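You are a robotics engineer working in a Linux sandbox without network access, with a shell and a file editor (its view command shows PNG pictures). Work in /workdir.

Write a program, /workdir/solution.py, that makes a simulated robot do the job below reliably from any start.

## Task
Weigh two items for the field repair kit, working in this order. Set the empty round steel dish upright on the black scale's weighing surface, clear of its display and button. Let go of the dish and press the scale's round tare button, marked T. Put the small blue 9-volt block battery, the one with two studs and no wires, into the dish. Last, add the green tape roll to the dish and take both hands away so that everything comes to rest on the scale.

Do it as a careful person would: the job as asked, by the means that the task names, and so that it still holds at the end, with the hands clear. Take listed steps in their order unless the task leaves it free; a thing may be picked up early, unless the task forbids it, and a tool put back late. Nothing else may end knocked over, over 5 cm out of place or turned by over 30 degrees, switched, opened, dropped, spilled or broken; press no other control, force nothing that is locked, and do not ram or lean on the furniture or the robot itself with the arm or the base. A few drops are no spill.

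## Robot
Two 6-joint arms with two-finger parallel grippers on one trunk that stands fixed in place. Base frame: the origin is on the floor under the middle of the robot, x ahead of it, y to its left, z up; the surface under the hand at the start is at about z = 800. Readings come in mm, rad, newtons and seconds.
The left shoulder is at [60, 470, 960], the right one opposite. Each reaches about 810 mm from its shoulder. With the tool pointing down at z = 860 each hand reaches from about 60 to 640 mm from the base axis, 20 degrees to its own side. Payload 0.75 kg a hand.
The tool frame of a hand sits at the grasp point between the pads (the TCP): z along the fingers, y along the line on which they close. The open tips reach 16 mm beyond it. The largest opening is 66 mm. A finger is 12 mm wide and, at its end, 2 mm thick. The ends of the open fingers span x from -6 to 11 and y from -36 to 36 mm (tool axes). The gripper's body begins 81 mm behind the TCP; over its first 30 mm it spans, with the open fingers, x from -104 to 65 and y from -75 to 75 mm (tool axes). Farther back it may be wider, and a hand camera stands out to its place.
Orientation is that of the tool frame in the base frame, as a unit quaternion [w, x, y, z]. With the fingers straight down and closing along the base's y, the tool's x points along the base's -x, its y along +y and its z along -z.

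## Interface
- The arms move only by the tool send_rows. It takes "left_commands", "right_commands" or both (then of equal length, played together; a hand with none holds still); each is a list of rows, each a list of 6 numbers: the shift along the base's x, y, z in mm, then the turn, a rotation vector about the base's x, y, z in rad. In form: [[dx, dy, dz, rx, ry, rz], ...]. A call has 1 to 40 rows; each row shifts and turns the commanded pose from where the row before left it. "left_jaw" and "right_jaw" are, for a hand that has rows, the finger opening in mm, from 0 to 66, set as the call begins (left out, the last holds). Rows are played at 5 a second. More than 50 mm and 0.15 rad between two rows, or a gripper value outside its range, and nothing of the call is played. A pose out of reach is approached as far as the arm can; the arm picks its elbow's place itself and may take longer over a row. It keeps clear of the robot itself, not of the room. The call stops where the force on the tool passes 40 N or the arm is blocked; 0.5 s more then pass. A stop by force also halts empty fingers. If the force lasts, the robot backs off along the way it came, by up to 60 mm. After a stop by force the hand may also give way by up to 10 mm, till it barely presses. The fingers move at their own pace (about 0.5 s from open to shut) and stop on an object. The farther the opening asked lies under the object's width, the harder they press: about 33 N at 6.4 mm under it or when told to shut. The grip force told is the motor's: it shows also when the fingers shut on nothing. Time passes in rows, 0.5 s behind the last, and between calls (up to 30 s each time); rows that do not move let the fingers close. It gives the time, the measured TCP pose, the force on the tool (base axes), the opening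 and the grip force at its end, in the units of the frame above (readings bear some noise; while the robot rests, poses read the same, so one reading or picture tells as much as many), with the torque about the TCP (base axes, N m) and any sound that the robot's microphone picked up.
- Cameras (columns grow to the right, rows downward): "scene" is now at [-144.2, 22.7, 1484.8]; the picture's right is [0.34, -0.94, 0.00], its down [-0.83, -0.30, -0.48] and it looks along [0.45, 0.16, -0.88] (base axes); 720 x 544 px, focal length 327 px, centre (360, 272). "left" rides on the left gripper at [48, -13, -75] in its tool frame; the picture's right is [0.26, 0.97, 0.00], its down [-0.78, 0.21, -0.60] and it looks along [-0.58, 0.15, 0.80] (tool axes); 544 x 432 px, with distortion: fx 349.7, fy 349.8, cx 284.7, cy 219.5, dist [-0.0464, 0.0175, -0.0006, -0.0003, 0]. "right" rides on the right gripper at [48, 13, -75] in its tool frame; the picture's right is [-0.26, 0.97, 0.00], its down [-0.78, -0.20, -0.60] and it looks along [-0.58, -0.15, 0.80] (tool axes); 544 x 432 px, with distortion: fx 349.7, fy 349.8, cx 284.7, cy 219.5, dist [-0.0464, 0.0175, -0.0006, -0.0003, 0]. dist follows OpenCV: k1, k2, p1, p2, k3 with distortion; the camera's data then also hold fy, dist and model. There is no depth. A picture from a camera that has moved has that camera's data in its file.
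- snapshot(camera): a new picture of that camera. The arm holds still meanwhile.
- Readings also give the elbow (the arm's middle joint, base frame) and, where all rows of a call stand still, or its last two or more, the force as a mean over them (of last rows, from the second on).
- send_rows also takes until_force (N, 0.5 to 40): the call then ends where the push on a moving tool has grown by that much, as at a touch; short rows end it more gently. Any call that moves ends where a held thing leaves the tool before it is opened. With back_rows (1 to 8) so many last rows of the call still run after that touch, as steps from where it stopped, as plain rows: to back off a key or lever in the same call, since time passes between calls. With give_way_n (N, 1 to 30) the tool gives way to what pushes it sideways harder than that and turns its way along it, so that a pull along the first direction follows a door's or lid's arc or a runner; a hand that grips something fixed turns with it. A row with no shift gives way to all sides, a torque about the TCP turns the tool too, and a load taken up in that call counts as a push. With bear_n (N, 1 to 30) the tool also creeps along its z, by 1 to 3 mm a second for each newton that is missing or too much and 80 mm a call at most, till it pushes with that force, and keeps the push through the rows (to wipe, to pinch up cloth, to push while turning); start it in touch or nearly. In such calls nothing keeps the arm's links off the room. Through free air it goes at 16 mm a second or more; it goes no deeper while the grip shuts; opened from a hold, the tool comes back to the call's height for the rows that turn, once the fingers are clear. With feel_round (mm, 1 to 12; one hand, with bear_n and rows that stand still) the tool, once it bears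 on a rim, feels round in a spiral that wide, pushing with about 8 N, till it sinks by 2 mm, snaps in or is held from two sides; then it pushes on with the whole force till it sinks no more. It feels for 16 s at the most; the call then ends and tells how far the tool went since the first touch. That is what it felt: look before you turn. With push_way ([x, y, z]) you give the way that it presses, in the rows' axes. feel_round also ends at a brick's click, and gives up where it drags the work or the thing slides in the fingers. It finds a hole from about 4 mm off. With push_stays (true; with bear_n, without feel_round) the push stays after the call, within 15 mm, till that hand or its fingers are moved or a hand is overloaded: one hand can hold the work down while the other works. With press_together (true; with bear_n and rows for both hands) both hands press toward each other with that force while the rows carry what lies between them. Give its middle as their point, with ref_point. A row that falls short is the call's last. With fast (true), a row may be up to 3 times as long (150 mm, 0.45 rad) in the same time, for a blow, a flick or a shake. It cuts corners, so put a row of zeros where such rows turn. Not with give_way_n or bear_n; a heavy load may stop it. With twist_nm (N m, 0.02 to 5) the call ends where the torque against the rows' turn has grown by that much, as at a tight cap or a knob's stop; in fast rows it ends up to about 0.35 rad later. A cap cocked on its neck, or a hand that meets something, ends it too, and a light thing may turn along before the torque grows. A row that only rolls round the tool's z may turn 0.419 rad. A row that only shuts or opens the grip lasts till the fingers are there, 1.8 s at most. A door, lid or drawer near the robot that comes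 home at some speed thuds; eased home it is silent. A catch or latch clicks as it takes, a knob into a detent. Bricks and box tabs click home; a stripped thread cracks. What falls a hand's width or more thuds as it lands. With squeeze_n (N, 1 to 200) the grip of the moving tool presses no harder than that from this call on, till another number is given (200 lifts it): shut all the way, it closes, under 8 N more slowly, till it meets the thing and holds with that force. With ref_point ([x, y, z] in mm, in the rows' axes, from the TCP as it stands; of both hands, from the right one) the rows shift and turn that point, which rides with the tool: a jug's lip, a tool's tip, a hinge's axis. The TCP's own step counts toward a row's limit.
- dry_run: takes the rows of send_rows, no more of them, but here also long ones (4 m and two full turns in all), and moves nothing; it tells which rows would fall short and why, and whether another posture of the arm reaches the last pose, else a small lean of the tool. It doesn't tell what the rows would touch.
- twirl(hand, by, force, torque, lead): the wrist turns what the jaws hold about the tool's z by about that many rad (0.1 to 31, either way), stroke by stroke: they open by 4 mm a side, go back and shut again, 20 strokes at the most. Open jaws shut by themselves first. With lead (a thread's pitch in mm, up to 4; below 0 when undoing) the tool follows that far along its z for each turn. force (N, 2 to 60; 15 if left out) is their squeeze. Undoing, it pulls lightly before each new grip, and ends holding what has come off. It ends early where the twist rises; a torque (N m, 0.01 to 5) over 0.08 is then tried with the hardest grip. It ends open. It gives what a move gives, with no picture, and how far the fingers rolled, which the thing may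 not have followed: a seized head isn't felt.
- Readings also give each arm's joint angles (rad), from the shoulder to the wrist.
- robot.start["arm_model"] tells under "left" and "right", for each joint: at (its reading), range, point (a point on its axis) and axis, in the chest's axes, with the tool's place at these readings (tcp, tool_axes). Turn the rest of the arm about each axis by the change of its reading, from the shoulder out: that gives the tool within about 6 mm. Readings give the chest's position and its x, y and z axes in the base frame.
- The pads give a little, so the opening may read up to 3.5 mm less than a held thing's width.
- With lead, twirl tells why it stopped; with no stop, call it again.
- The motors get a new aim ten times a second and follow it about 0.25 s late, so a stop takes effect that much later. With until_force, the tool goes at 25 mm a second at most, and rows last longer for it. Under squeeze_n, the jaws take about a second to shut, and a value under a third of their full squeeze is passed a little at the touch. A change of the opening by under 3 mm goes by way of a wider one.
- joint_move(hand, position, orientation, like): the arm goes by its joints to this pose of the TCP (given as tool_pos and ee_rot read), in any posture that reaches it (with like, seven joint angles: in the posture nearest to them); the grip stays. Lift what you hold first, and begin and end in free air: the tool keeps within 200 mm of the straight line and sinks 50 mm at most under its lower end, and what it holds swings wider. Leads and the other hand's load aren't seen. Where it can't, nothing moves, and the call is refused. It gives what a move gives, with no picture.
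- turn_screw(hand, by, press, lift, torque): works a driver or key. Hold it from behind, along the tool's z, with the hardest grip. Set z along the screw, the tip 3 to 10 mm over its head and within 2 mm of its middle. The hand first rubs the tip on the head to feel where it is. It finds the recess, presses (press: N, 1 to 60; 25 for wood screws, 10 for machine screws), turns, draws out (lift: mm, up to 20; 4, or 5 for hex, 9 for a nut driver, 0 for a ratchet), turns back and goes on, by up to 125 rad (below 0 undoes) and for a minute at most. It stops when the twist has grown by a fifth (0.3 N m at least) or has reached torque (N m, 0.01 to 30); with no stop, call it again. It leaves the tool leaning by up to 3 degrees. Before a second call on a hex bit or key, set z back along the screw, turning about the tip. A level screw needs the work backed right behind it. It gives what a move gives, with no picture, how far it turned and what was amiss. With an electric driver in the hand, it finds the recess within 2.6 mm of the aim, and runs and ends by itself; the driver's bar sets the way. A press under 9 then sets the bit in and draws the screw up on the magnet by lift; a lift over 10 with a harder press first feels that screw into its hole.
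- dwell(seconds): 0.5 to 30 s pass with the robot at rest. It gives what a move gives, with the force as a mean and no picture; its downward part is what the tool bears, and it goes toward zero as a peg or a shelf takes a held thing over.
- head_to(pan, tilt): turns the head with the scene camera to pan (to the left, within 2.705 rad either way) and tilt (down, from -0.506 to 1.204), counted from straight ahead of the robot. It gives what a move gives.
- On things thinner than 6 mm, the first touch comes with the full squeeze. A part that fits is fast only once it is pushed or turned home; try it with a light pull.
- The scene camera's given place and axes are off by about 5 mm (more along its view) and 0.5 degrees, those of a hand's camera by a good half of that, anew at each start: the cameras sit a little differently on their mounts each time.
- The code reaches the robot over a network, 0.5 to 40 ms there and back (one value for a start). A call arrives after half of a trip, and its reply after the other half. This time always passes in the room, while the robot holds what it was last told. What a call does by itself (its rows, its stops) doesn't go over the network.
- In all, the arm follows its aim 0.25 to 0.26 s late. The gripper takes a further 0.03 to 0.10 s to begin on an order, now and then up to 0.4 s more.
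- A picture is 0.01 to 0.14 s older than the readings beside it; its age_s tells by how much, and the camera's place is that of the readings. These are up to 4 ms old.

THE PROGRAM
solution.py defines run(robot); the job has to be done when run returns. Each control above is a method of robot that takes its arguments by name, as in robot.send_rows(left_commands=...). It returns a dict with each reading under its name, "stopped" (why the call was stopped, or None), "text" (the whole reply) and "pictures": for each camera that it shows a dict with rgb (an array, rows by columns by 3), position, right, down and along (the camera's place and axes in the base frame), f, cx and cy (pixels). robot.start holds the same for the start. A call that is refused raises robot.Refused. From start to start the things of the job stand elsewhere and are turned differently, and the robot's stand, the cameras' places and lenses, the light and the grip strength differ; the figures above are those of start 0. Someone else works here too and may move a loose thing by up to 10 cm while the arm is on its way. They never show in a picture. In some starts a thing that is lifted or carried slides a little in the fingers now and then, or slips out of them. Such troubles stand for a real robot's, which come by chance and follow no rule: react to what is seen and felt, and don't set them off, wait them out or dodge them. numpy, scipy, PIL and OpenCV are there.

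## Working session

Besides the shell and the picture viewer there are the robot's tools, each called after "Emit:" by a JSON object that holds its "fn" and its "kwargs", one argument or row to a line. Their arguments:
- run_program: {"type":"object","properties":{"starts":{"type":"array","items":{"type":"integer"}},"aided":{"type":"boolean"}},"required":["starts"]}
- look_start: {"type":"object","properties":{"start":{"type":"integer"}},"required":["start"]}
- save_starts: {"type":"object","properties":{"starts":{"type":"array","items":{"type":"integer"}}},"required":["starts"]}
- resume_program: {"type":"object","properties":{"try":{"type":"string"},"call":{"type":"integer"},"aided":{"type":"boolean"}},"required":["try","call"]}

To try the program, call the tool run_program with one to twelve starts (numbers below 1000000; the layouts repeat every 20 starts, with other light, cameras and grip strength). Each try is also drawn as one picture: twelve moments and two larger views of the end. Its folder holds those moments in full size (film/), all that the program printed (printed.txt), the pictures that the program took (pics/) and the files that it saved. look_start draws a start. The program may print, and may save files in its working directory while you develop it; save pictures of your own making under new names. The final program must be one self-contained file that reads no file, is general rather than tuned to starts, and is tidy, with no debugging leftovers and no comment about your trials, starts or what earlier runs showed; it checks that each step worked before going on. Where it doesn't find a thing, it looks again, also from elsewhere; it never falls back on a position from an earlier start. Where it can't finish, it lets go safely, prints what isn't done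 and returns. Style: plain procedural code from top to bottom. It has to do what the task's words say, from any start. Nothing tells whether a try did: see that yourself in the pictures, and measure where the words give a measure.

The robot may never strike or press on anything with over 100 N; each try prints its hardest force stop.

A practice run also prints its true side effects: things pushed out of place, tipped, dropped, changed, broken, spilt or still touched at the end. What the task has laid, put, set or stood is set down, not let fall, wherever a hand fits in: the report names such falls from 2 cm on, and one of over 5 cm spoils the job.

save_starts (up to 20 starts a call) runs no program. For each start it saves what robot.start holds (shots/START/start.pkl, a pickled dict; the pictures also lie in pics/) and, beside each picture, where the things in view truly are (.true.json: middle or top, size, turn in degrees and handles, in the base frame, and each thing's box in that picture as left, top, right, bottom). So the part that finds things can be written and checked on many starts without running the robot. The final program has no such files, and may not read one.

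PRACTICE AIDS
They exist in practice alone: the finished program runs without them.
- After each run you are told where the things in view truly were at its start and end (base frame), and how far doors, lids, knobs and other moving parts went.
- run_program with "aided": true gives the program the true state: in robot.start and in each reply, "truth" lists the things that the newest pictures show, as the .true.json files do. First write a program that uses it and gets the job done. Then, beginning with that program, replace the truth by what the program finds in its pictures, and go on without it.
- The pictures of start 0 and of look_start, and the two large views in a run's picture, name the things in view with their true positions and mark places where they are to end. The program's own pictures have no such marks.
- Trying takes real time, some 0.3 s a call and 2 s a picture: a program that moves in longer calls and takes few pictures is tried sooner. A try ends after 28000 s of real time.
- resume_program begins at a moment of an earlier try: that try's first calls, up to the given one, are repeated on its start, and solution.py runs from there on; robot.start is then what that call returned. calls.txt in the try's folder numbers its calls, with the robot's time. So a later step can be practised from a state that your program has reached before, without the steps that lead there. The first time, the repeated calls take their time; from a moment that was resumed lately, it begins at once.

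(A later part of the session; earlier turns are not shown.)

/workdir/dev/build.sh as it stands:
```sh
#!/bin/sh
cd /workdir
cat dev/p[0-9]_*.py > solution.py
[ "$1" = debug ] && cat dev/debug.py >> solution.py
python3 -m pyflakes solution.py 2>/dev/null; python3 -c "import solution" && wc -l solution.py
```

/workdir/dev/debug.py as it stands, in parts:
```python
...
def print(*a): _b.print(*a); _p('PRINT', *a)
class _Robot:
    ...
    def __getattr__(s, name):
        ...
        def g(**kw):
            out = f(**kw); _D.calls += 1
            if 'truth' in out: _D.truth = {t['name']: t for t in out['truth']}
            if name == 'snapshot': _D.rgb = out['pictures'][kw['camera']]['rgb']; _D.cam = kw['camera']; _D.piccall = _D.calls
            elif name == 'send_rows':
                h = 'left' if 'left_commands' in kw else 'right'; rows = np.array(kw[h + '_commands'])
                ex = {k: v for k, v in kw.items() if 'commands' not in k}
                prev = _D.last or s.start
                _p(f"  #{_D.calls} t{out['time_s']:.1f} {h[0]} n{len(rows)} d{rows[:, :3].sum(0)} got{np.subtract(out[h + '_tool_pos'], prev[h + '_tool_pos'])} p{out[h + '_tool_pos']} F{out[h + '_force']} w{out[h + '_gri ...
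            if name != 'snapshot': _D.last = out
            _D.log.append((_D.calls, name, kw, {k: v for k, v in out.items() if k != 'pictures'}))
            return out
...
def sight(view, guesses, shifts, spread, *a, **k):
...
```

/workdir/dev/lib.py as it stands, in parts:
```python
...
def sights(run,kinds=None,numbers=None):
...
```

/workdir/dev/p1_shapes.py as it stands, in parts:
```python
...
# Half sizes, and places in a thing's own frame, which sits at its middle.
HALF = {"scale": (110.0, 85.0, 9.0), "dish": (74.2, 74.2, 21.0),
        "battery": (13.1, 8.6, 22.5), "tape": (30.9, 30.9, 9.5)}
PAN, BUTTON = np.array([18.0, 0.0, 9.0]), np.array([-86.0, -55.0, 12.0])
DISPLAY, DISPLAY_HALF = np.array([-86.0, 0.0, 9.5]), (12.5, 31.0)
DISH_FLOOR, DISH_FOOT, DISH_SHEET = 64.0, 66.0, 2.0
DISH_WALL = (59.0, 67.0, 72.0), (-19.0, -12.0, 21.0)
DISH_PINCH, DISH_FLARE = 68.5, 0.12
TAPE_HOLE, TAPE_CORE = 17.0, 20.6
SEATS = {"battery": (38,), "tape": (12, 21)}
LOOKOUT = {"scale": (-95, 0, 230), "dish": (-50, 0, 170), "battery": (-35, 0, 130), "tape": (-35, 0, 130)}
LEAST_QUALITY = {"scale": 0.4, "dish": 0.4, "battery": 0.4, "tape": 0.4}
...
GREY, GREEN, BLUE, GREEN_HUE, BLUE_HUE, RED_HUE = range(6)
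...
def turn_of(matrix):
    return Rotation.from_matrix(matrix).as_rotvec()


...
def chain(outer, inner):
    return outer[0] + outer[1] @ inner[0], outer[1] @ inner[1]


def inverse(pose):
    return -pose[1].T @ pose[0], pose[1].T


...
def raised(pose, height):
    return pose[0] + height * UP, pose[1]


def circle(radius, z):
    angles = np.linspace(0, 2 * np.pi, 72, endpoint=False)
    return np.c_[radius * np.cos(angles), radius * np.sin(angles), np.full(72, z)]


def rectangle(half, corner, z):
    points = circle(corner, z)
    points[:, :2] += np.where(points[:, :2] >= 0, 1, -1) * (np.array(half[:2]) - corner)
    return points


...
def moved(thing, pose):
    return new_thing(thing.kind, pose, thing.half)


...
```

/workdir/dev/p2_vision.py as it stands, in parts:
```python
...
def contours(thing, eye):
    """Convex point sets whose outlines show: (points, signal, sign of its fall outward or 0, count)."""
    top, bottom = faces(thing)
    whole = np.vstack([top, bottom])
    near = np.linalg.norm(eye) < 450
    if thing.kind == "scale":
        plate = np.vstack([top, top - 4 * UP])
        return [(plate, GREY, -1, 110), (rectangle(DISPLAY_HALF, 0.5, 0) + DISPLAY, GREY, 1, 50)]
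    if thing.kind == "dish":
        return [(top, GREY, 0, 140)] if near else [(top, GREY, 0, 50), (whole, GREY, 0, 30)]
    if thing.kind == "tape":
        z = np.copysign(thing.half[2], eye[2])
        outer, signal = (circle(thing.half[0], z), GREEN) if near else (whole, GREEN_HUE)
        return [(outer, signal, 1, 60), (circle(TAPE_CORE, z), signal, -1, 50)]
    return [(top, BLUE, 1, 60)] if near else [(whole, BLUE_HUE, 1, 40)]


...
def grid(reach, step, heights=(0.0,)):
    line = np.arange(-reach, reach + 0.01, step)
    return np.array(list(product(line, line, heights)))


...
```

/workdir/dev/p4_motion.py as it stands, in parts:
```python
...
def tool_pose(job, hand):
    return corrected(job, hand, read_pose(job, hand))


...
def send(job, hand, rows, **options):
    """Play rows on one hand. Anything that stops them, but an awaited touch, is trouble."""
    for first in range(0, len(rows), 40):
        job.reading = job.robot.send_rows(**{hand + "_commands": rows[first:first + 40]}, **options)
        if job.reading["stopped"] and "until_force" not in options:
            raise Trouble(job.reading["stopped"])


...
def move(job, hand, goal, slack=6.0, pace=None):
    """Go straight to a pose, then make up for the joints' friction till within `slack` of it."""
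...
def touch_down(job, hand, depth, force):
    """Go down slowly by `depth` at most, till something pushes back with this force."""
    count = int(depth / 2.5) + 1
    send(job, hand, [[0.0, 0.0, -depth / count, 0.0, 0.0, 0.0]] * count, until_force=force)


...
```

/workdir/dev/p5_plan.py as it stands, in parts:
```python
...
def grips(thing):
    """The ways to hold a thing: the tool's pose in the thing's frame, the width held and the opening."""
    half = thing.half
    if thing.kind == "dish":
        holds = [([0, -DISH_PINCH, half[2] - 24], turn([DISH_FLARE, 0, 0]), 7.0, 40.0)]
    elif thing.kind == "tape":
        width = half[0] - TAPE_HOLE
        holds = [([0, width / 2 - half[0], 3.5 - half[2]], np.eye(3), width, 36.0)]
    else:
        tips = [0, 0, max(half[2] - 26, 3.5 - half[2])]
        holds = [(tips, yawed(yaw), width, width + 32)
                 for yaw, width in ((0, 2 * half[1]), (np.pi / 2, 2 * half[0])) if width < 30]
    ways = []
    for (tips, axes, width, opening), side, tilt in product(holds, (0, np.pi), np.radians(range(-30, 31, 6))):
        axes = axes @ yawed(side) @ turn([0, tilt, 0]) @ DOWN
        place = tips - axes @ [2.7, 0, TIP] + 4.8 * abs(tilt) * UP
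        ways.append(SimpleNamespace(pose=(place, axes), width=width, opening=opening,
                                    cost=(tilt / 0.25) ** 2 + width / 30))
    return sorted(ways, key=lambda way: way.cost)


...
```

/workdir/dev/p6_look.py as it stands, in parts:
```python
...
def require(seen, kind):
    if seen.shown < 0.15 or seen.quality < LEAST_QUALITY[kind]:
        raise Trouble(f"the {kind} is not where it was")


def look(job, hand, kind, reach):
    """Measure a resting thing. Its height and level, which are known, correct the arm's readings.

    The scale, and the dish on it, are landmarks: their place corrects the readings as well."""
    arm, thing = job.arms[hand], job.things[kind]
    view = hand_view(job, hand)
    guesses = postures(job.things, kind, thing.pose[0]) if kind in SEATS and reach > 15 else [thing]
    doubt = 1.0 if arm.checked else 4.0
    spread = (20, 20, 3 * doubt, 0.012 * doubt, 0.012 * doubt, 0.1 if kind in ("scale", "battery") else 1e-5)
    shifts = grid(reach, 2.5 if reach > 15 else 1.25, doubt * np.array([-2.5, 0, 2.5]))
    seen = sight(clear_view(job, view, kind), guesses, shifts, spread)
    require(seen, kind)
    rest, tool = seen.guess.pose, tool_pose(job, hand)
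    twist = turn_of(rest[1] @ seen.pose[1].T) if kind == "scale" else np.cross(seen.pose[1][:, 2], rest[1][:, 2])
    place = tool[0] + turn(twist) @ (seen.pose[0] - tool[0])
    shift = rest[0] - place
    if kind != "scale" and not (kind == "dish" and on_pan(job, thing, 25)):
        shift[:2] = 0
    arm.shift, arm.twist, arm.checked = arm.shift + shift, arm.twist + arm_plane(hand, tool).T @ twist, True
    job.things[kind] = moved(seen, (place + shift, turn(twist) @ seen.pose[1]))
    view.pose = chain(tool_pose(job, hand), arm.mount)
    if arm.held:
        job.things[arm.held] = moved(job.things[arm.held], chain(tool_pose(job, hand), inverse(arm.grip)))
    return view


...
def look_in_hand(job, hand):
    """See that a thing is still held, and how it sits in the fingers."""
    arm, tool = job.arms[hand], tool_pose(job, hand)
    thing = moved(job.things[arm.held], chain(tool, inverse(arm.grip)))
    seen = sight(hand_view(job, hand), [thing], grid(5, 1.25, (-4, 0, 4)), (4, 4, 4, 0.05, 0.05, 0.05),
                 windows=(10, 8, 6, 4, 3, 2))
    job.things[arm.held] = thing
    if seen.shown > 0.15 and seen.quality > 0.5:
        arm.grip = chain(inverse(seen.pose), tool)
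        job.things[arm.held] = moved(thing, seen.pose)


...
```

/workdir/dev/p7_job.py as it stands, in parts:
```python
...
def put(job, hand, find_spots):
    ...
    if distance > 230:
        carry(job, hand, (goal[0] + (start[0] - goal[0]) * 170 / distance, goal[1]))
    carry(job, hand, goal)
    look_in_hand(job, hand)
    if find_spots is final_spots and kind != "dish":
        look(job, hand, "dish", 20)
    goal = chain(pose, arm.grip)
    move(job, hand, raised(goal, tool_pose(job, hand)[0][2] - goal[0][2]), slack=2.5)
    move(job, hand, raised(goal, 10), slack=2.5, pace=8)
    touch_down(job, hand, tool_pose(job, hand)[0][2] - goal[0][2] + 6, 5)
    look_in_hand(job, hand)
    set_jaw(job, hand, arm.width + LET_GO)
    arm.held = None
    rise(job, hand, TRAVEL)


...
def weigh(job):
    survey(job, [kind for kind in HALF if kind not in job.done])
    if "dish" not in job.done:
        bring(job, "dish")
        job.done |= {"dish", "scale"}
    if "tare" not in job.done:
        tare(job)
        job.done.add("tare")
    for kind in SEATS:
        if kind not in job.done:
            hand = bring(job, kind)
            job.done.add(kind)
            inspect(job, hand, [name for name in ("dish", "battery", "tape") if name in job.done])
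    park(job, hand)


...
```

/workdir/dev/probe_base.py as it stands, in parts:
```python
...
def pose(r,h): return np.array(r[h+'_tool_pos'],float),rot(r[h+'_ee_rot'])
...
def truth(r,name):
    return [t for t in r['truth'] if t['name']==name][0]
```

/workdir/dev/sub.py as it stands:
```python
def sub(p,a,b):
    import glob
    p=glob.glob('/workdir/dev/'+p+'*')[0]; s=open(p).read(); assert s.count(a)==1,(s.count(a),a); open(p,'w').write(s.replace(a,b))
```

View /tmp/a.png

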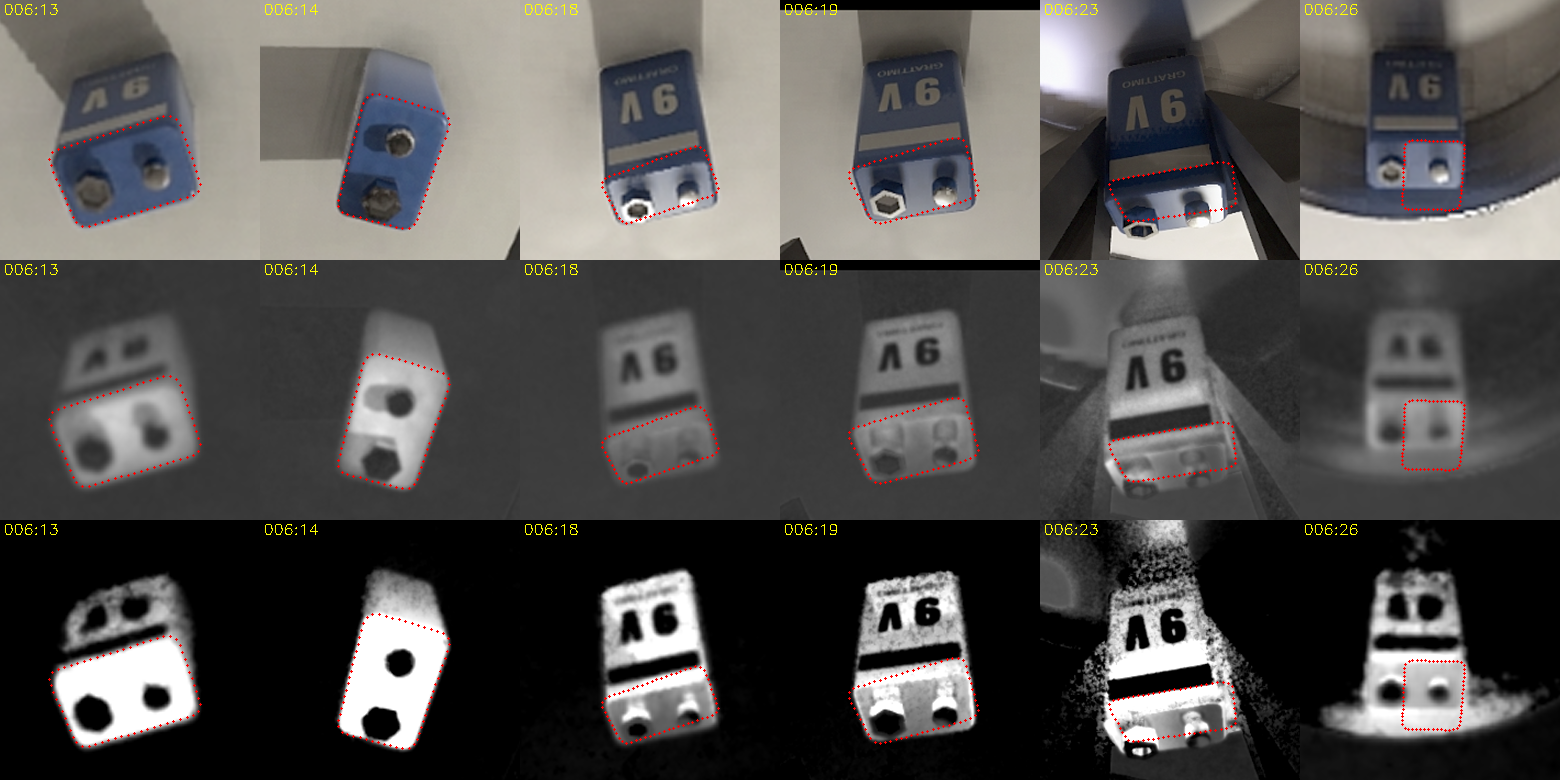

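```bash
cd /workdir; python3 - <<'E'
exec(open('dev/sub.py').read())
sub('p1_','"dish": (74.2, 74.2, 21.0)','"dish": (75.0, 75.0, 21.0)')
sub('p1_','DISH_FLOOR, DISH_FOOT, DISH_SHEET = 64.0, 66.0, 2.0','DISH_FOOT, DISH_SHEET = 66.0, 13.5')
sub('p1_','DISH_WALL = (59.0, 67.0, 72.0), (-19.0, -12.0, 21.0)','DISH_WALL = (66.0, 72.5), (-7.5, 21.0)')
sub('p1_','DISH_PINCH, DISH_FLARE = 68.5, 0.12','DISH_PINCH, DISH_FLARE = 65.5, 0.31')
sub('p1_','"tape": (12, 21)','"tape": (14, 23)')
sub('p5_','half[2] - 24]','half[2] - 23]')
sub('p2_','return [(top, BLUE, 1, 60)] if near else [(whole, BLUE_HUE, 1, 40)]','return [(whole, BLUE, 1, 80)] if near else [(whole, BLUE_HUE, 1, 40)]')
sub('p2_','''        return [(plate, GREY, -1, 110), (rectangle(DISPLAY_HALF, 0.5, 0) + DISPLAY, GREY, 1, 50)]
''','''        parts = [(plate, GREY, -1, 110), (rectangle(DISPLAY_HALF, 0.5, 0) + DISPLAY, GREY, 1, 50)]
        return parts + [(circle(11, 0) + BUTTON, GREY, 1, 30)] * bool(near)
''')
sub('p6_','''    doubt = 1.0 if arm.checked else 4.0
    spread = (20, 20, 3 * doubt, 0.012 * doubt, 0.012 * doubt, 0.1 if kind in ("scale", "battery") else 1e-5)
    shifts = grid(reach, 2.5 if reach > 15 else 1.25, doubt * np.array([-2.5, 0, 2.5]))
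''','''    spread = np.array((SPREAD if reach > 25 else CLOSE_SPREAD)[kind])
    shifts = grid(reach, 2.5 if reach > 15 else 1.25, spread[2] * np.array([-1, 0, 1]))
''')
sub('p1_','LEAST_QUALITY','''SPREAD = {"scale": (20, 20, 8, 0.04, 0.04, 0.1), "dish": (20, 20, 3, 0.015, 0.015, 1e-5),
          "battery": (20, 20, 0.01, 1e-5, 1e-5, 0.1), "tape": (20, 20, 2, 0.004, 0.004, 1e-5)}
CLOSE_SPREAD = {**SPREAD, "scale": (20, 20, 0.3, 1e-5, 1e-5, 1e-5), "dish": (20, 20, 0.01, 1e-5, 1e-5, 1e-5)}
LEAST_QUALITY''')
sub('p6_','''    if seen.shown > 0.15 and seen.quality > 0.5:
        arm.grip = chain(inverse(seen.pose), tool)
        job.things[arm.held] = moved(thing, seen.pose)
''','')
sub('p7_','''    move(job, hand, raised(goal, 10), slack=2.5, pace=8)
    touch_down(job, hand, tool_pose(job, hand)[0][2] - goal[0][2] + 6, 5)
''','''    move(job, hand, raised(goal, 10), slack=3.5, pace=8)
    send(job, hand, [[0.0] * 6] * 8, bear_n=3, push_way=[0, 0, -1])
''')
sub('p7_','''    for kind in SEATS:''','''    for kind in SEATS:''')
sub('debug',"{out['stopped'] or ''}\"","{out['stopped'] or ''} {out['text'][:300] if 'bear_n' in kw else ''}\"")
E
dev/build.sh debug; python3 - <<'E'
exec(open('/workdir/dev/lib.py').read())
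L=list(sights('/workdir/runs/006_start1',numbers=(13,14,18,19,15,20,21,23)))
for S in L:
    s=sight(S.view,S.guesses,S.args['shifts'],SPREAD['battery'] if S.n in (13,14,18,19) else S.args['spread'],**S.args['k'])
    print(S.n,s.pose[0]-S.truth['centre'],s.half,np.degrees(turn_of(s.pose[1])),S.truth['yaw'],'%.2f %.2f'%(s.score,s.quality))
E
```

```text
1037 solution.py
13 [12.6 -7.  -1.5] [13.1  8.6 22.5] [-0.  -0.  85.7] -93.0 0.67 0.87
14 [11.4 -4.3 -1.5] [13.1  8.6 22.5] [-0.  -0.  91.9] -93.0 0.61 0.46
15 [12.3 -7.3 -1.6] [13.1  8.6 22.5] [-1.5  1.1 86. ] -93.0 0.41 0.74
18 [ 8.1 -7.3 -1.5] [13.1  8.6 22.5] [  0.  -0. 117.] -59.0 0.47 0.82
19 [  7.8 -11.3  -1.5] [13.1  8.6 22.5] [ -0.  -0. 120.] -59.0 0.41 0.67
20 [  9.9 -11.9  -2.3] [13.1  8.6 22.5] [  1.   -1.7 127.3] -53.0 0.32 0.66
21 [  8.9 -12.6   0.2] [13.1  8.6 22.5] [ -1.1  -1.8 118.4] -62.0 0.54 0.81
23 [ 13.6 -16.2  -5.6] [13.1  8.6 22.5] [ -1.7   0.6 119.8] -61.0 0.23 0.54
```

Emit:
{"fn": "run_program", "kwargs": {
  "starts": [0,2,3,19],
  "aided": true
}}

```text
start 0: the program ran to its end; ended at 259 s after 214 calls; force stops 0; side effects: none; picture: runs/007_start0/film.png
truly, at the start (base frame, mm): parts dish middle [390.0, 131.0, 821.0], turned 83.0 degrees; parts scale pan top [398.0, -100.0, 818.0], turned -90.0 degrees; parts scale tare button middle [294.0, -155.0, 819.0], slid to -0.0 (shut 0.0, open 2.0); block battery middle [377.0, 374.0, 824.0], turned 22.0 degrees; insulating tape middle [388.0, 293.0, 809.0], turned 179.0 degrees; parts scale middle [380.0, -100.0, 809.0], turned -90.0 degrees; red battery plug middle [658.0, -9.0, 846.0], turned 162.0 degrees; black shrink sleeve middle [645.0, 530.0, 802.0], turned 10.0 degrees; black pack lead middle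 [674.0, 47.0, 851.0]; red pack lead middle [675.0, 47.0, 852.0]; purple battery pack middle [669.0, 54.0, 843.0], turned -88.0 degrees; red encoder power wire middle [738.0, 303.0, 814.0]; clear balance plug middle [666.0, 126.0, 848.0], turned -151.0 degrees; black encoder power wire middle [741.0, 308.0, 812.0]; motor phase socket middle [748.0, 295.0, 822.0], turned 118.0 degrees; axle carrier middle [676.0, 57.0, 823.0], turned -89.0 degrees
truly, at the end (base frame, mm): parts dish middle [389.0, -108.0, 839.0], turned 118.0 degrees; parts scale pan top [398.0, -100.0, 818.0], turned -90.0 degrees; parts scale tare button middle [294.0, -155.0, 819.0], slid to -0.0 (shut 0.0, open 2.0); block battery middle [371.0, -80.0, 856.0], turned -62.0 degrees; insulating tape middle [410.0, -126.0, 841.0], turned 150.0 degrees; bare spare frame middle [585.0, -554.0, 801.0], turned -70.0 degrees; bare spare frame middle [584.0, -680.0, 801.0], turned -20.0 degrees; flux brush middle [580.0, 650.0, 805.0], turned -10.0 degrees; purple pasted board middle [565.0, 765.0, 806.0], turned -98.0 degrees
truly, parts that move: parts scale tare button slides from 0 (shut) to 2 (open) mm: -0 at the start, -0 to 2 on the way, -0 at the end
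glyphs 4
glyphs 2
Trouble: the tape is not where it was
Traceback (most recent call last):
  File "solution.py", line 1034, in run
    try: _run(_Robot(robot))
         ~~~~^^^^^^^^^^^^^^^
  File "solution.py", line 969, in run
    weigh(job)
    ~~~~~^^^^^
  File "solution.py", line 954, in weigh
    park(job, hand)
              ^^^^
UnboundLocalError: cannot access local variable 'hand' where it is not associated with a value

END calls 214 cpu 37

start 2: the program ran to its end; ended at 126 s after 95 calls; force stops 0; side effects: none; picture: runs/007_start2/film.png
truly, at the start (base frame, mm): parts dish middle [480.0, 94.0, 821.0], turned -67.0 degrees; parts scale pan top [448.0, -150.0, 818.0], turned -90.0 degrees; parts scale tare button middle [344.0, -205.0, 819.0], slid to -0.0 (shut 0.0, open 2.0); block battery middle [385.0, 300.0, 824.0], turned 96.0 degrees; insulating tape middle [528.0, 245.0, 809.0], turned -100.0 degrees; parts scale middle [430.0, -150.0, 809.0], turned -90.0 degrees; M3 screw middle [615.0, 486.0, 803.0], turned -160.0 degrees; clear balance plug middle [716.0, 76.0, 848.0], turned -151.0 degrees; M3 screw middle [649.0, 509.0, 803.0], turned -50.0 degrees; black sleeved pack cable middle [704.0, 38.0, 834.0]; red balance lead middle [721.0, 50.0, 845.0]; black shrink sleeve middle [695.0, 480.0, 802.0], turned 10.0 degrees; LED strip offcut middle [694.0, 38.0, 804.0]
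truly, at the end (base frame, mm): parts dish middle [442.0, -146.0, 839.0], turned -144.0 degrees; parts scale pan top [448.0, -150.0, 818.0], turned -90.0 degrees; parts scale tare button middle [344.0, -205.0, 819.0], slid to -0.0 (shut 0.0, open 2.0); block battery middle [335.0, 1.0, 824.0], turned 121.0 degrees; insulating tape middle [528.0, 245.0, 809.0], turned -100.0 degrees; bare spare frame middle [635.0, -604.0, 801.0], turned -70.0 degrees; flux brush middle [629.0, 600.0, 805.0], turned -10.0 degrees; purple pasted board middle [615.0, 715.0, 806.0], turned -98.0 degrees; bare spare frame middle [634.0, -730.0, 801.0], turned -20.0 degrees
truly, parts that move: parts scale tare button slides from 0 (shut) to 2 (open) mm: -0 at the start, -0 to 2 on the way, -0 at the end
glyphs 4
glyphs 2
Traceback (most recent call last):
  File "solution.py", line 1034, in run
    try: _run(_Robot(robot))
         ~~~~^^^^^^^^^^^^^^^
  File "solution.py", line 969, in run
    weigh(job)
    ~~~~~^^^^^
  File "solution.py", line 951, in weigh
    hand = bring(job, kind)
  File "solution.py", line 1022, in g
    out = f(job, *a, **k)
  File "solution.py", line 916, in bring
    pick(job, way.hand, kind, final_spots(job, kind))
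    ~~~~^^^^^^^^^^^^^^^^^^^^^^^^^^^^^^^^^^^^^^^^^^^^^
  File "solution.py", line 1022, in g
    out = f(job, *a, **k)
  File "solution.py", line 836, in pick
    travel(job, hand, lookout(job, hand, kind, plan(job, [hand], kind, spots).tool[1]))
    ~~~~~~^^^^^^^^^^^^^^^^^^^^^^^^^^^^^^^^^^^^^^^^^^^^^^^^^^^^^^^^^^^^^^^^^^^^^^^^^^^^^
  File "solution.py", line 564, in travel
    move(job, hand, goal, slack=10)
    ~~~~^^^^^^^^^^^^^^^^^^^^^^^^^^^
  File "solution.py", line 522, in move
    send(job, hand, rows_to(job, hand, goal, pace))
    ~~~~^^^^^^^^^^^^^^^^^^^^^^^^^^^^^^^^^^^^^^^^^^^
  File "solution.py", line 489, in send
    job.reading = job.robot.send_rows(**{hand + "_commands": rows[first:first + 40]}, **options)
                  ~~~~~~~~~~~~~~~~~~~^^^^^^^^^^^^^^^^^^^^^^^^^^^^^^^^^^^^^^^^^^^^^^^^^^^^^^^^^^^
  File "solution.py", line 990, in g
    out = f(**kw); _D.calls += 1
Refused: row 2 steps farther than a row can; nothing moved

END calls 94 cpu 22

start 3: the program ran to its end; ended at 121 s after 93 calls; force stops 0; side effects: none; picture: runs/007_start3/film.png
truly, at the start (base frame, mm): parts dish middle [405.0, 147.0, 821.0], turned 74.0 degrees; parts scale pan top [398.0, -50.0, 818.0], turned -90.0 degrees; parts scale tare button middle [294.0, -105.0, 819.0], slid to -0.0 (shut 0.0, open 2.0); block battery middle [325.0, 417.0, 824.0], turned 27.0 degrees; insulating tape middle [409.0, 370.0, 809.0], turned 105.0 degrees; parts scale middle [380.0, -50.0, 809.0], turned -90.0 degrees; black shrink sleeve middle [645.0, 580.0, 802.0], turned 10.0 degrees; red battery plug middle [658.0, 41.0, 846.0], turned 162.0 degrees; clear balance plug middle [666.0, 176.0, 848.0], turned -151.0 degrees; flux brush middle [580.0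, 700.0, 805.0], turned -10.0 degrees; black pack lead middle [674.0, 97.0, 851.0]; purple battery pack middle [669.0, 104.0, 843.0], turned -88.0 degrees; red pack lead middle [675.0, 97.0, 852.0]; black sleeved pack cable middle [654.0, 137.0, 834.0]; red encoder power wire middle [738.0, 353.0, 814.0]; red shrink sleeve middle [670.0, 620.0, 802.0], turned -25.0 degrees
truly, at the end (base frame, mm): parts dish middle [402.0, -49.0, 839.0], turned 104.0 degrees; parts scale pan top [398.0, -50.0, 818.0], turned -90.0 degrees; block battery middle [383.0, -22.0, 856.0], turned -60.0 degrees; insulating tape middle [409.0, 370.0, 809.0], turned 105.0 degrees; parts scale middle [380.0, -50.0, 809.0], turned -90.0 degrees; bare spare frame middle [585.0, -504.0, 801.0], turned -70.0 degrees; bare spare frame middle [584.0, -630.0, 801.0], turned -20.0 degrees; purple battery pack middle [669.0, 104.0, 843.0], turned -88.0 degrees; LED strip offcut middle [644.0, 138.0, 804.0]; axle carrier middle [676.0, 107.0, 823.0], turned -89.0 degrees
truly, parts that move: parts scale tare button slides from 0 (shut) to 2 (open) mm: -0 at the start, -0 to 1.7 on the way, -0 at the end
glyphs 4
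glyphs 2
Traceback (most recent call last):
  File "solution.py", line 1034, in run
    try: _run(_Robot(robot))
         ~~~~^^^^^^^^^^^^^^^
  File "solution.py", line 969, in run
    weigh(job)
    ~~~~~^^^^^
  File "solution.py", line 951, in weigh
    hand = bring(job, kind)
  File "solution.py", line 1022, in g
    out = f(job, *a, **k)
  File "solution.py", line 913, in bring
    pick(job, first.hand, kind, relay_spots(job, kind))
              ^^^^^^^^^^
AttributeError: 'types.SimpleNamespace' object has no attribute 'hand'

END calls 93 cpu 22

start 19: the program ran to its end; ended at 285 s after 216 calls; force stops 0; side effects: none; picture: runs/007_start19/film.png
truly, at the start (base frame, mm): parts dish middle [494.0, 98.0, 821.0], turned -100.0 degrees; parts scale pan top [448.0, -100.0, 818.0], turned -90.0 degrees; parts scale tare button middle [344.0, -155.0, 819.0], slid to -0.0 (shut 0.0, open 2.0); block battery middle [361.0, 158.0, 824.0], turned 60.0 degrees; insulating tape middle [425.0, 251.0, 809.0], turned 131.0 degrees; parts scale middle [430.0, -100.0, 809.0], turned -90.0 degrees; clear balance plug middle [716.0, 126.0, 848.0], turned -151.0 degrees; black sleeved pack cable middle [704.0, 88.0, 834.0]
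truly, at the end (base frame, mm): parts dish middle [449.0, -103.0, 839.0], turned -61.0 degrees; parts scale pan top [448.0, -100.0, 818.0], turned -90.0 degrees; block battery middle [418.0, -117.0, 856.0], turned 32.0 degrees; insulating tape middle [467.0, -90.0, 841.0], turned 35.0 degrees; parts scale middle [430.0, -100.0, 809.0], turned -90.0 degrees; red battery plug middle [708.0, -9.0, 846.0], turned 162.0 degrees; black pack lead middle [724.0, 48.0, 851.0]; red pack lead middle [725.0, 48.0, 852.0]; purple battery pack middle [719.0, 55.0, 843.0], turned -88.0 degrees; axle carrier middle [726.0, 57.0, 823.0], turned -89.0 degrees; LED strip offcut middle [694.0, 88.0, 804.0]; sleeved voltage regulator middle [745.0, 55.0, 840.0], turned -90.0 degrees; flux brush middle [629.0, 650.0, 805.0], turned -10.0 degrees; blue spare pack middle [720.0, -345.0, 808.0], turned 0.0 degrees; purple pasted board middle [615.0, 765.0, 806.0], turned -98.0 degrees; slip ring frame middle [792.0, 107.0, 814.0], turned -90.0 degrees
truly, parts that move: parts scale tare button slides from 0 (shut) to 2 (open) mm: -0 at the start, -0 to 2 on the way, -0 at the end
glyphs None
Trouble: the scale is not where it was
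glyphs 4
glyphs 2
Trouble: the tape is not where it was
Trouble: the dish is not where it was
Trouble: the tape is not where it was
END calls 216 cpu 42
```

```bash
cd /workdir; for s in 0 2 3 19; do echo == $s; grep -A1 '^LOOK_IN_HAND' runs/007_start$s/debug.txt | grep ' dish ' | sed 's/ d\[.*true/ true/' | cut -c1-150; grep -B1 -A3 bear_n runs/007_start$s/debug.txt | grep -v LOOK_IN | grep '^  #\|^SEE' | sed "s/ d\[[^]]*\] r\[.*true/ true/; s/{'bear_n.*}/BEAR/" | cut -c1-170 | head -12; done; grep -A3 -m1 bear_n runs/007_start0/debug.txt | cut -c100-500
```

```text
== 0
SEE 4 #28 left dish p[392.4 147.4 843.3] true [387.0, 136.0, 844.0] tilt 1 err[ 5.4 11.4 -0.7]
SEE 5 #33 left dish p[397.1 -95.8 865. ] true [391.0, -104.0, 864.0] tilt 1 err[6.1 8.2 1. ]
SEE 6 #37 left dish p[394.5 -94.3 840.2] true [388.0, -107.0, 839.0] tilt 0 err[ 6.5 12.7  1.2]
  #35 t51.6 l n1 d[ 0.9  1.5 -4.8] got[-1.1 -0.1 -4.4] p[378.2, -40.3, 862.2] F[2.2, -3.8, 2.5] w2.5 g32.8    
  #36 t53.7 l n8 d[0. 0. 0.] got[ 1.2 -0.5 -7.9] p[379.4, -40.8, 854.3] F[0.3, -1.0, 7.1] w2.5 g32.8 BEAR  time_s: 53.7
  #86 t117.7 l n1 d[-1.2  3.9 -4.5] got[-2.   4.  -5.6] p[398.2, 102.1, 843.0] F[3.0, -1.2, 3.8] w16.3 g32.8    
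  #87 t119.8 l n8 d[0. 0. 0.] got[ 1.3  0.9 -8.1] p[399.5, 103.0, 834.9] F[4.0, -3.8, 10.4] w16.3 g33.3 BEAR  time_s: 119.8
  #118 t151.2 l n1 d[-1.3  0.6 -4.2] got[-0.4  0.8 -4.9] p[366.5, -80.9, 876.4] F[3.4, -5.0, 4.6] w16.3 g32.8    
  #119 t153.4 l n8 d[0. 0. 0.] got[ 0.2 -0.7 -7.9] p[366.7, -81.6, 868.5] F[-1.7, 3.0, 7.5] w16.3 g32.3 BEAR  time_s: 153.4
  #155 t195.9 l n1 d[-0.6 -4.   4. ] got[ 2.7 -1.7  4.5] p[534.3, 17.6, 834.3] F[-8.8, 9.0, -2.2] w14.3 g32.5    
  #156 t198.0 l n8 d[0. 0. 0.] got[ 3.7 -3.1 -4.6] p[538.0, 14.5, 829.7] F[3.8, -3.3, 5.2] w14.3 g32.8 BEAR  time_s: 198.0
  #199 t239.8 l n1 d[-1.3  1.2 -5.7] got[-1.2  0.6 -5.6] p[389.4, -135.3, 867.2] F[-16.9, 30.6, -1.8] w14.1 g32.8    
  #200 t241.9 l n8 d[0. 0. 0.] got[-0.6 -1.6 -6.4] p[388.8, -136.9, 860.8] F[3.5, -5.7, 7.5] w14.1 g33.0 BEAR  time_s: 241.9
== 2
SEE 4 #29 right dish p[475.4  85.2 846.2] true [487.0, 84.0, 845.0] tilt 2 err[-11.6   1.2   1.2]
SEE 5 #33 right dish p[ 431.1 -157.8  859. ] true [440.0, -150.0, 858.0] tilt 2 err[-8.9 -7.8  1. ]
SEE 6 #39 right dish p[ 433.3 -153.5  840.5] true [442.0, -147.0, 841.0] tilt 3 err[-8.7 -6.5 -0.5]
  #37 t55.4 r n2 d[-1.4 -0.8 -9.3] got[ -2.   -1.7 -10.5] p[383.9, -105.5, 856.7] F[-2.1, -2.4, 1.3] w2.2 g33.5    
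  #38 t57.5 r n8 d[0. 0. 0.] got[ 0.7  1.5 -4.5] p[384.6, -104.0, 852.2] F[0.8, 2.4, 6.5] w2.2 g33.1 BEAR  time_s: 57.5
  #88 t116.2 l n1 d[-0.3  1.2 -5.9] got[ 0.5  0.3 -5.6] p[338.1, 4.7, 842.9] F[1.9, -1.2, 4.5] w16.3 g33.5    
  #89 t118.4 l n8 d[0. 0. 0.] got[ 0.7 -1.4 -4.7] p[338.8, 3.3, 838.2] F[1.9, -2.5, 6.2] w16.3 g33.1 BEAR  time_s: 118.4
== 3
SEE 4 #28 left dish p[410.2 153.  843.4] true [409.0, 148.0, 841.0] tilt 4 err[1.2 5.  2.4]
SEE 5 #33 left dish p[402.4 -41.8 860.8] true [401.0, -50.0, 859.0] tilt 3 err[1.4 8.2 1.8]
SEE 6 #36 left dish p[402.7 -41.  840.3] true [401.0, -50.0, 840.0] tilt 2 err[1.7 9.  0.3]
  #34 t48.6 l n2 d[  0.   -0.2 -12. ] got[ -0.1  -0.5 -10.6] p[401.4, 21.7, 861.8] F[3.5, -2.6, 3.2] w2.8 g20.9    
  #35 t50.7 l n8 d[0. 0. 0.] got[  0.7   0.4 -10.8] p[402.1, 22.1, 851.0] F[2.6, -2.4, 5.6] w2.8 g21.1 BEAR  time_s: 50.7
  #84 t111.4 l n1 d[-0.7  2.1 -5.5] got[-0.9  2.2 -6.1] p[384.4, -16.2, 875.3] F[1.2, -1.5, 3.7] w16.6 g20.4    
  #85 t113.5 l n8 d[0. 0. 0.] got[ 0.6 -0.3 -9. ] p[385.0, -16.5, 866.3] F[3.8, -7.4, 7.3] w16.6 g20.6 BEAR  time_s: 113.5
== 19
SEE 4 #28 left dish p[485.9 103.2 848.4] true [499.0, 99.0, 845.0] tilt 4 err[-13.1   4.2   3.4]
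SEE 5 #33 left dish p[438.5 -97.6 884.1] true [448.0, -102.0, 884.0] tilt 3 err[-9.5  4.4  0.1]
SEE 6 #36 left dish p[441.  -96.9 838.9] true [449.0, -103.0, 840.0] tilt 1 err[-8.   6.1 -1.1]
  #34 t54.0 l n5 d[ -0.6  -0.3 -36.7] got[  0.8  -0.3 -34.7] p[432.9, -34.1, 860.3] F[1.8, -3.6, 3.5] w2.7 g23.0    
  #35 t56.1 l n8 d[0. 0. 0.] got[  0.6  -0.4 -11.9] p[433.5, -34.5, 848.4] F[2.1, -4.7, 5.8] w2.7 g22.8 BEAR  time_s: 56.1
  #93 t129.1 l n1 d[-0.6  2.5 -3.5] got[-1.   1.8 -4. ] p[332.9, 34.3, 839.6] F[3.1, -3.9, 5.4] w25.9 g23.0    
  #94 t131.2 l n8 d[0. 0. 0.] got[  0.4  -0.3 -10.5] p[333.3, 34.0, 829.1] F[2.2, -2.5, 12.4] w25.9 g22.7 BEAR  time_s: 131.2
  #124 t167.6 r n1 d[-1.6 -1.  -5.1] got[-1.3 -0.9 -6.5] p[416.9, -115.7, 872.9] F[2.4, 2.7, 3.7] w16.7 g22.7    
  #125 t169.7 r n8 d[0. 0. 0.] got[ 0.8  0.8 -8.7] p[417.7, -114.9, 864.2] F[-0.5, 0.4, 10.3] w16.7 g22.9 BEAR  time_s: 169.7
  #178 t231.9 l n1 d[-0.9  1.9 -4.7] got[-2.1  1.8 -6.5] p[331.1, 41.7, 825.1] F[-2.9, 4.1, 3.7] w13.8 g23.4    
  #179 t234.0 l n8 d[0. 0. 0.] got[  0.3  -0.6 -10. ] p[331.4, 41.1, 815.1] F[1.8, -2.0, 11.5] w13.8 g23.1 BEAR  time_s: 234.0
8 {'bear_n': 3, 'push_way': [0, 0, -1]}  time_s: 53.7
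```

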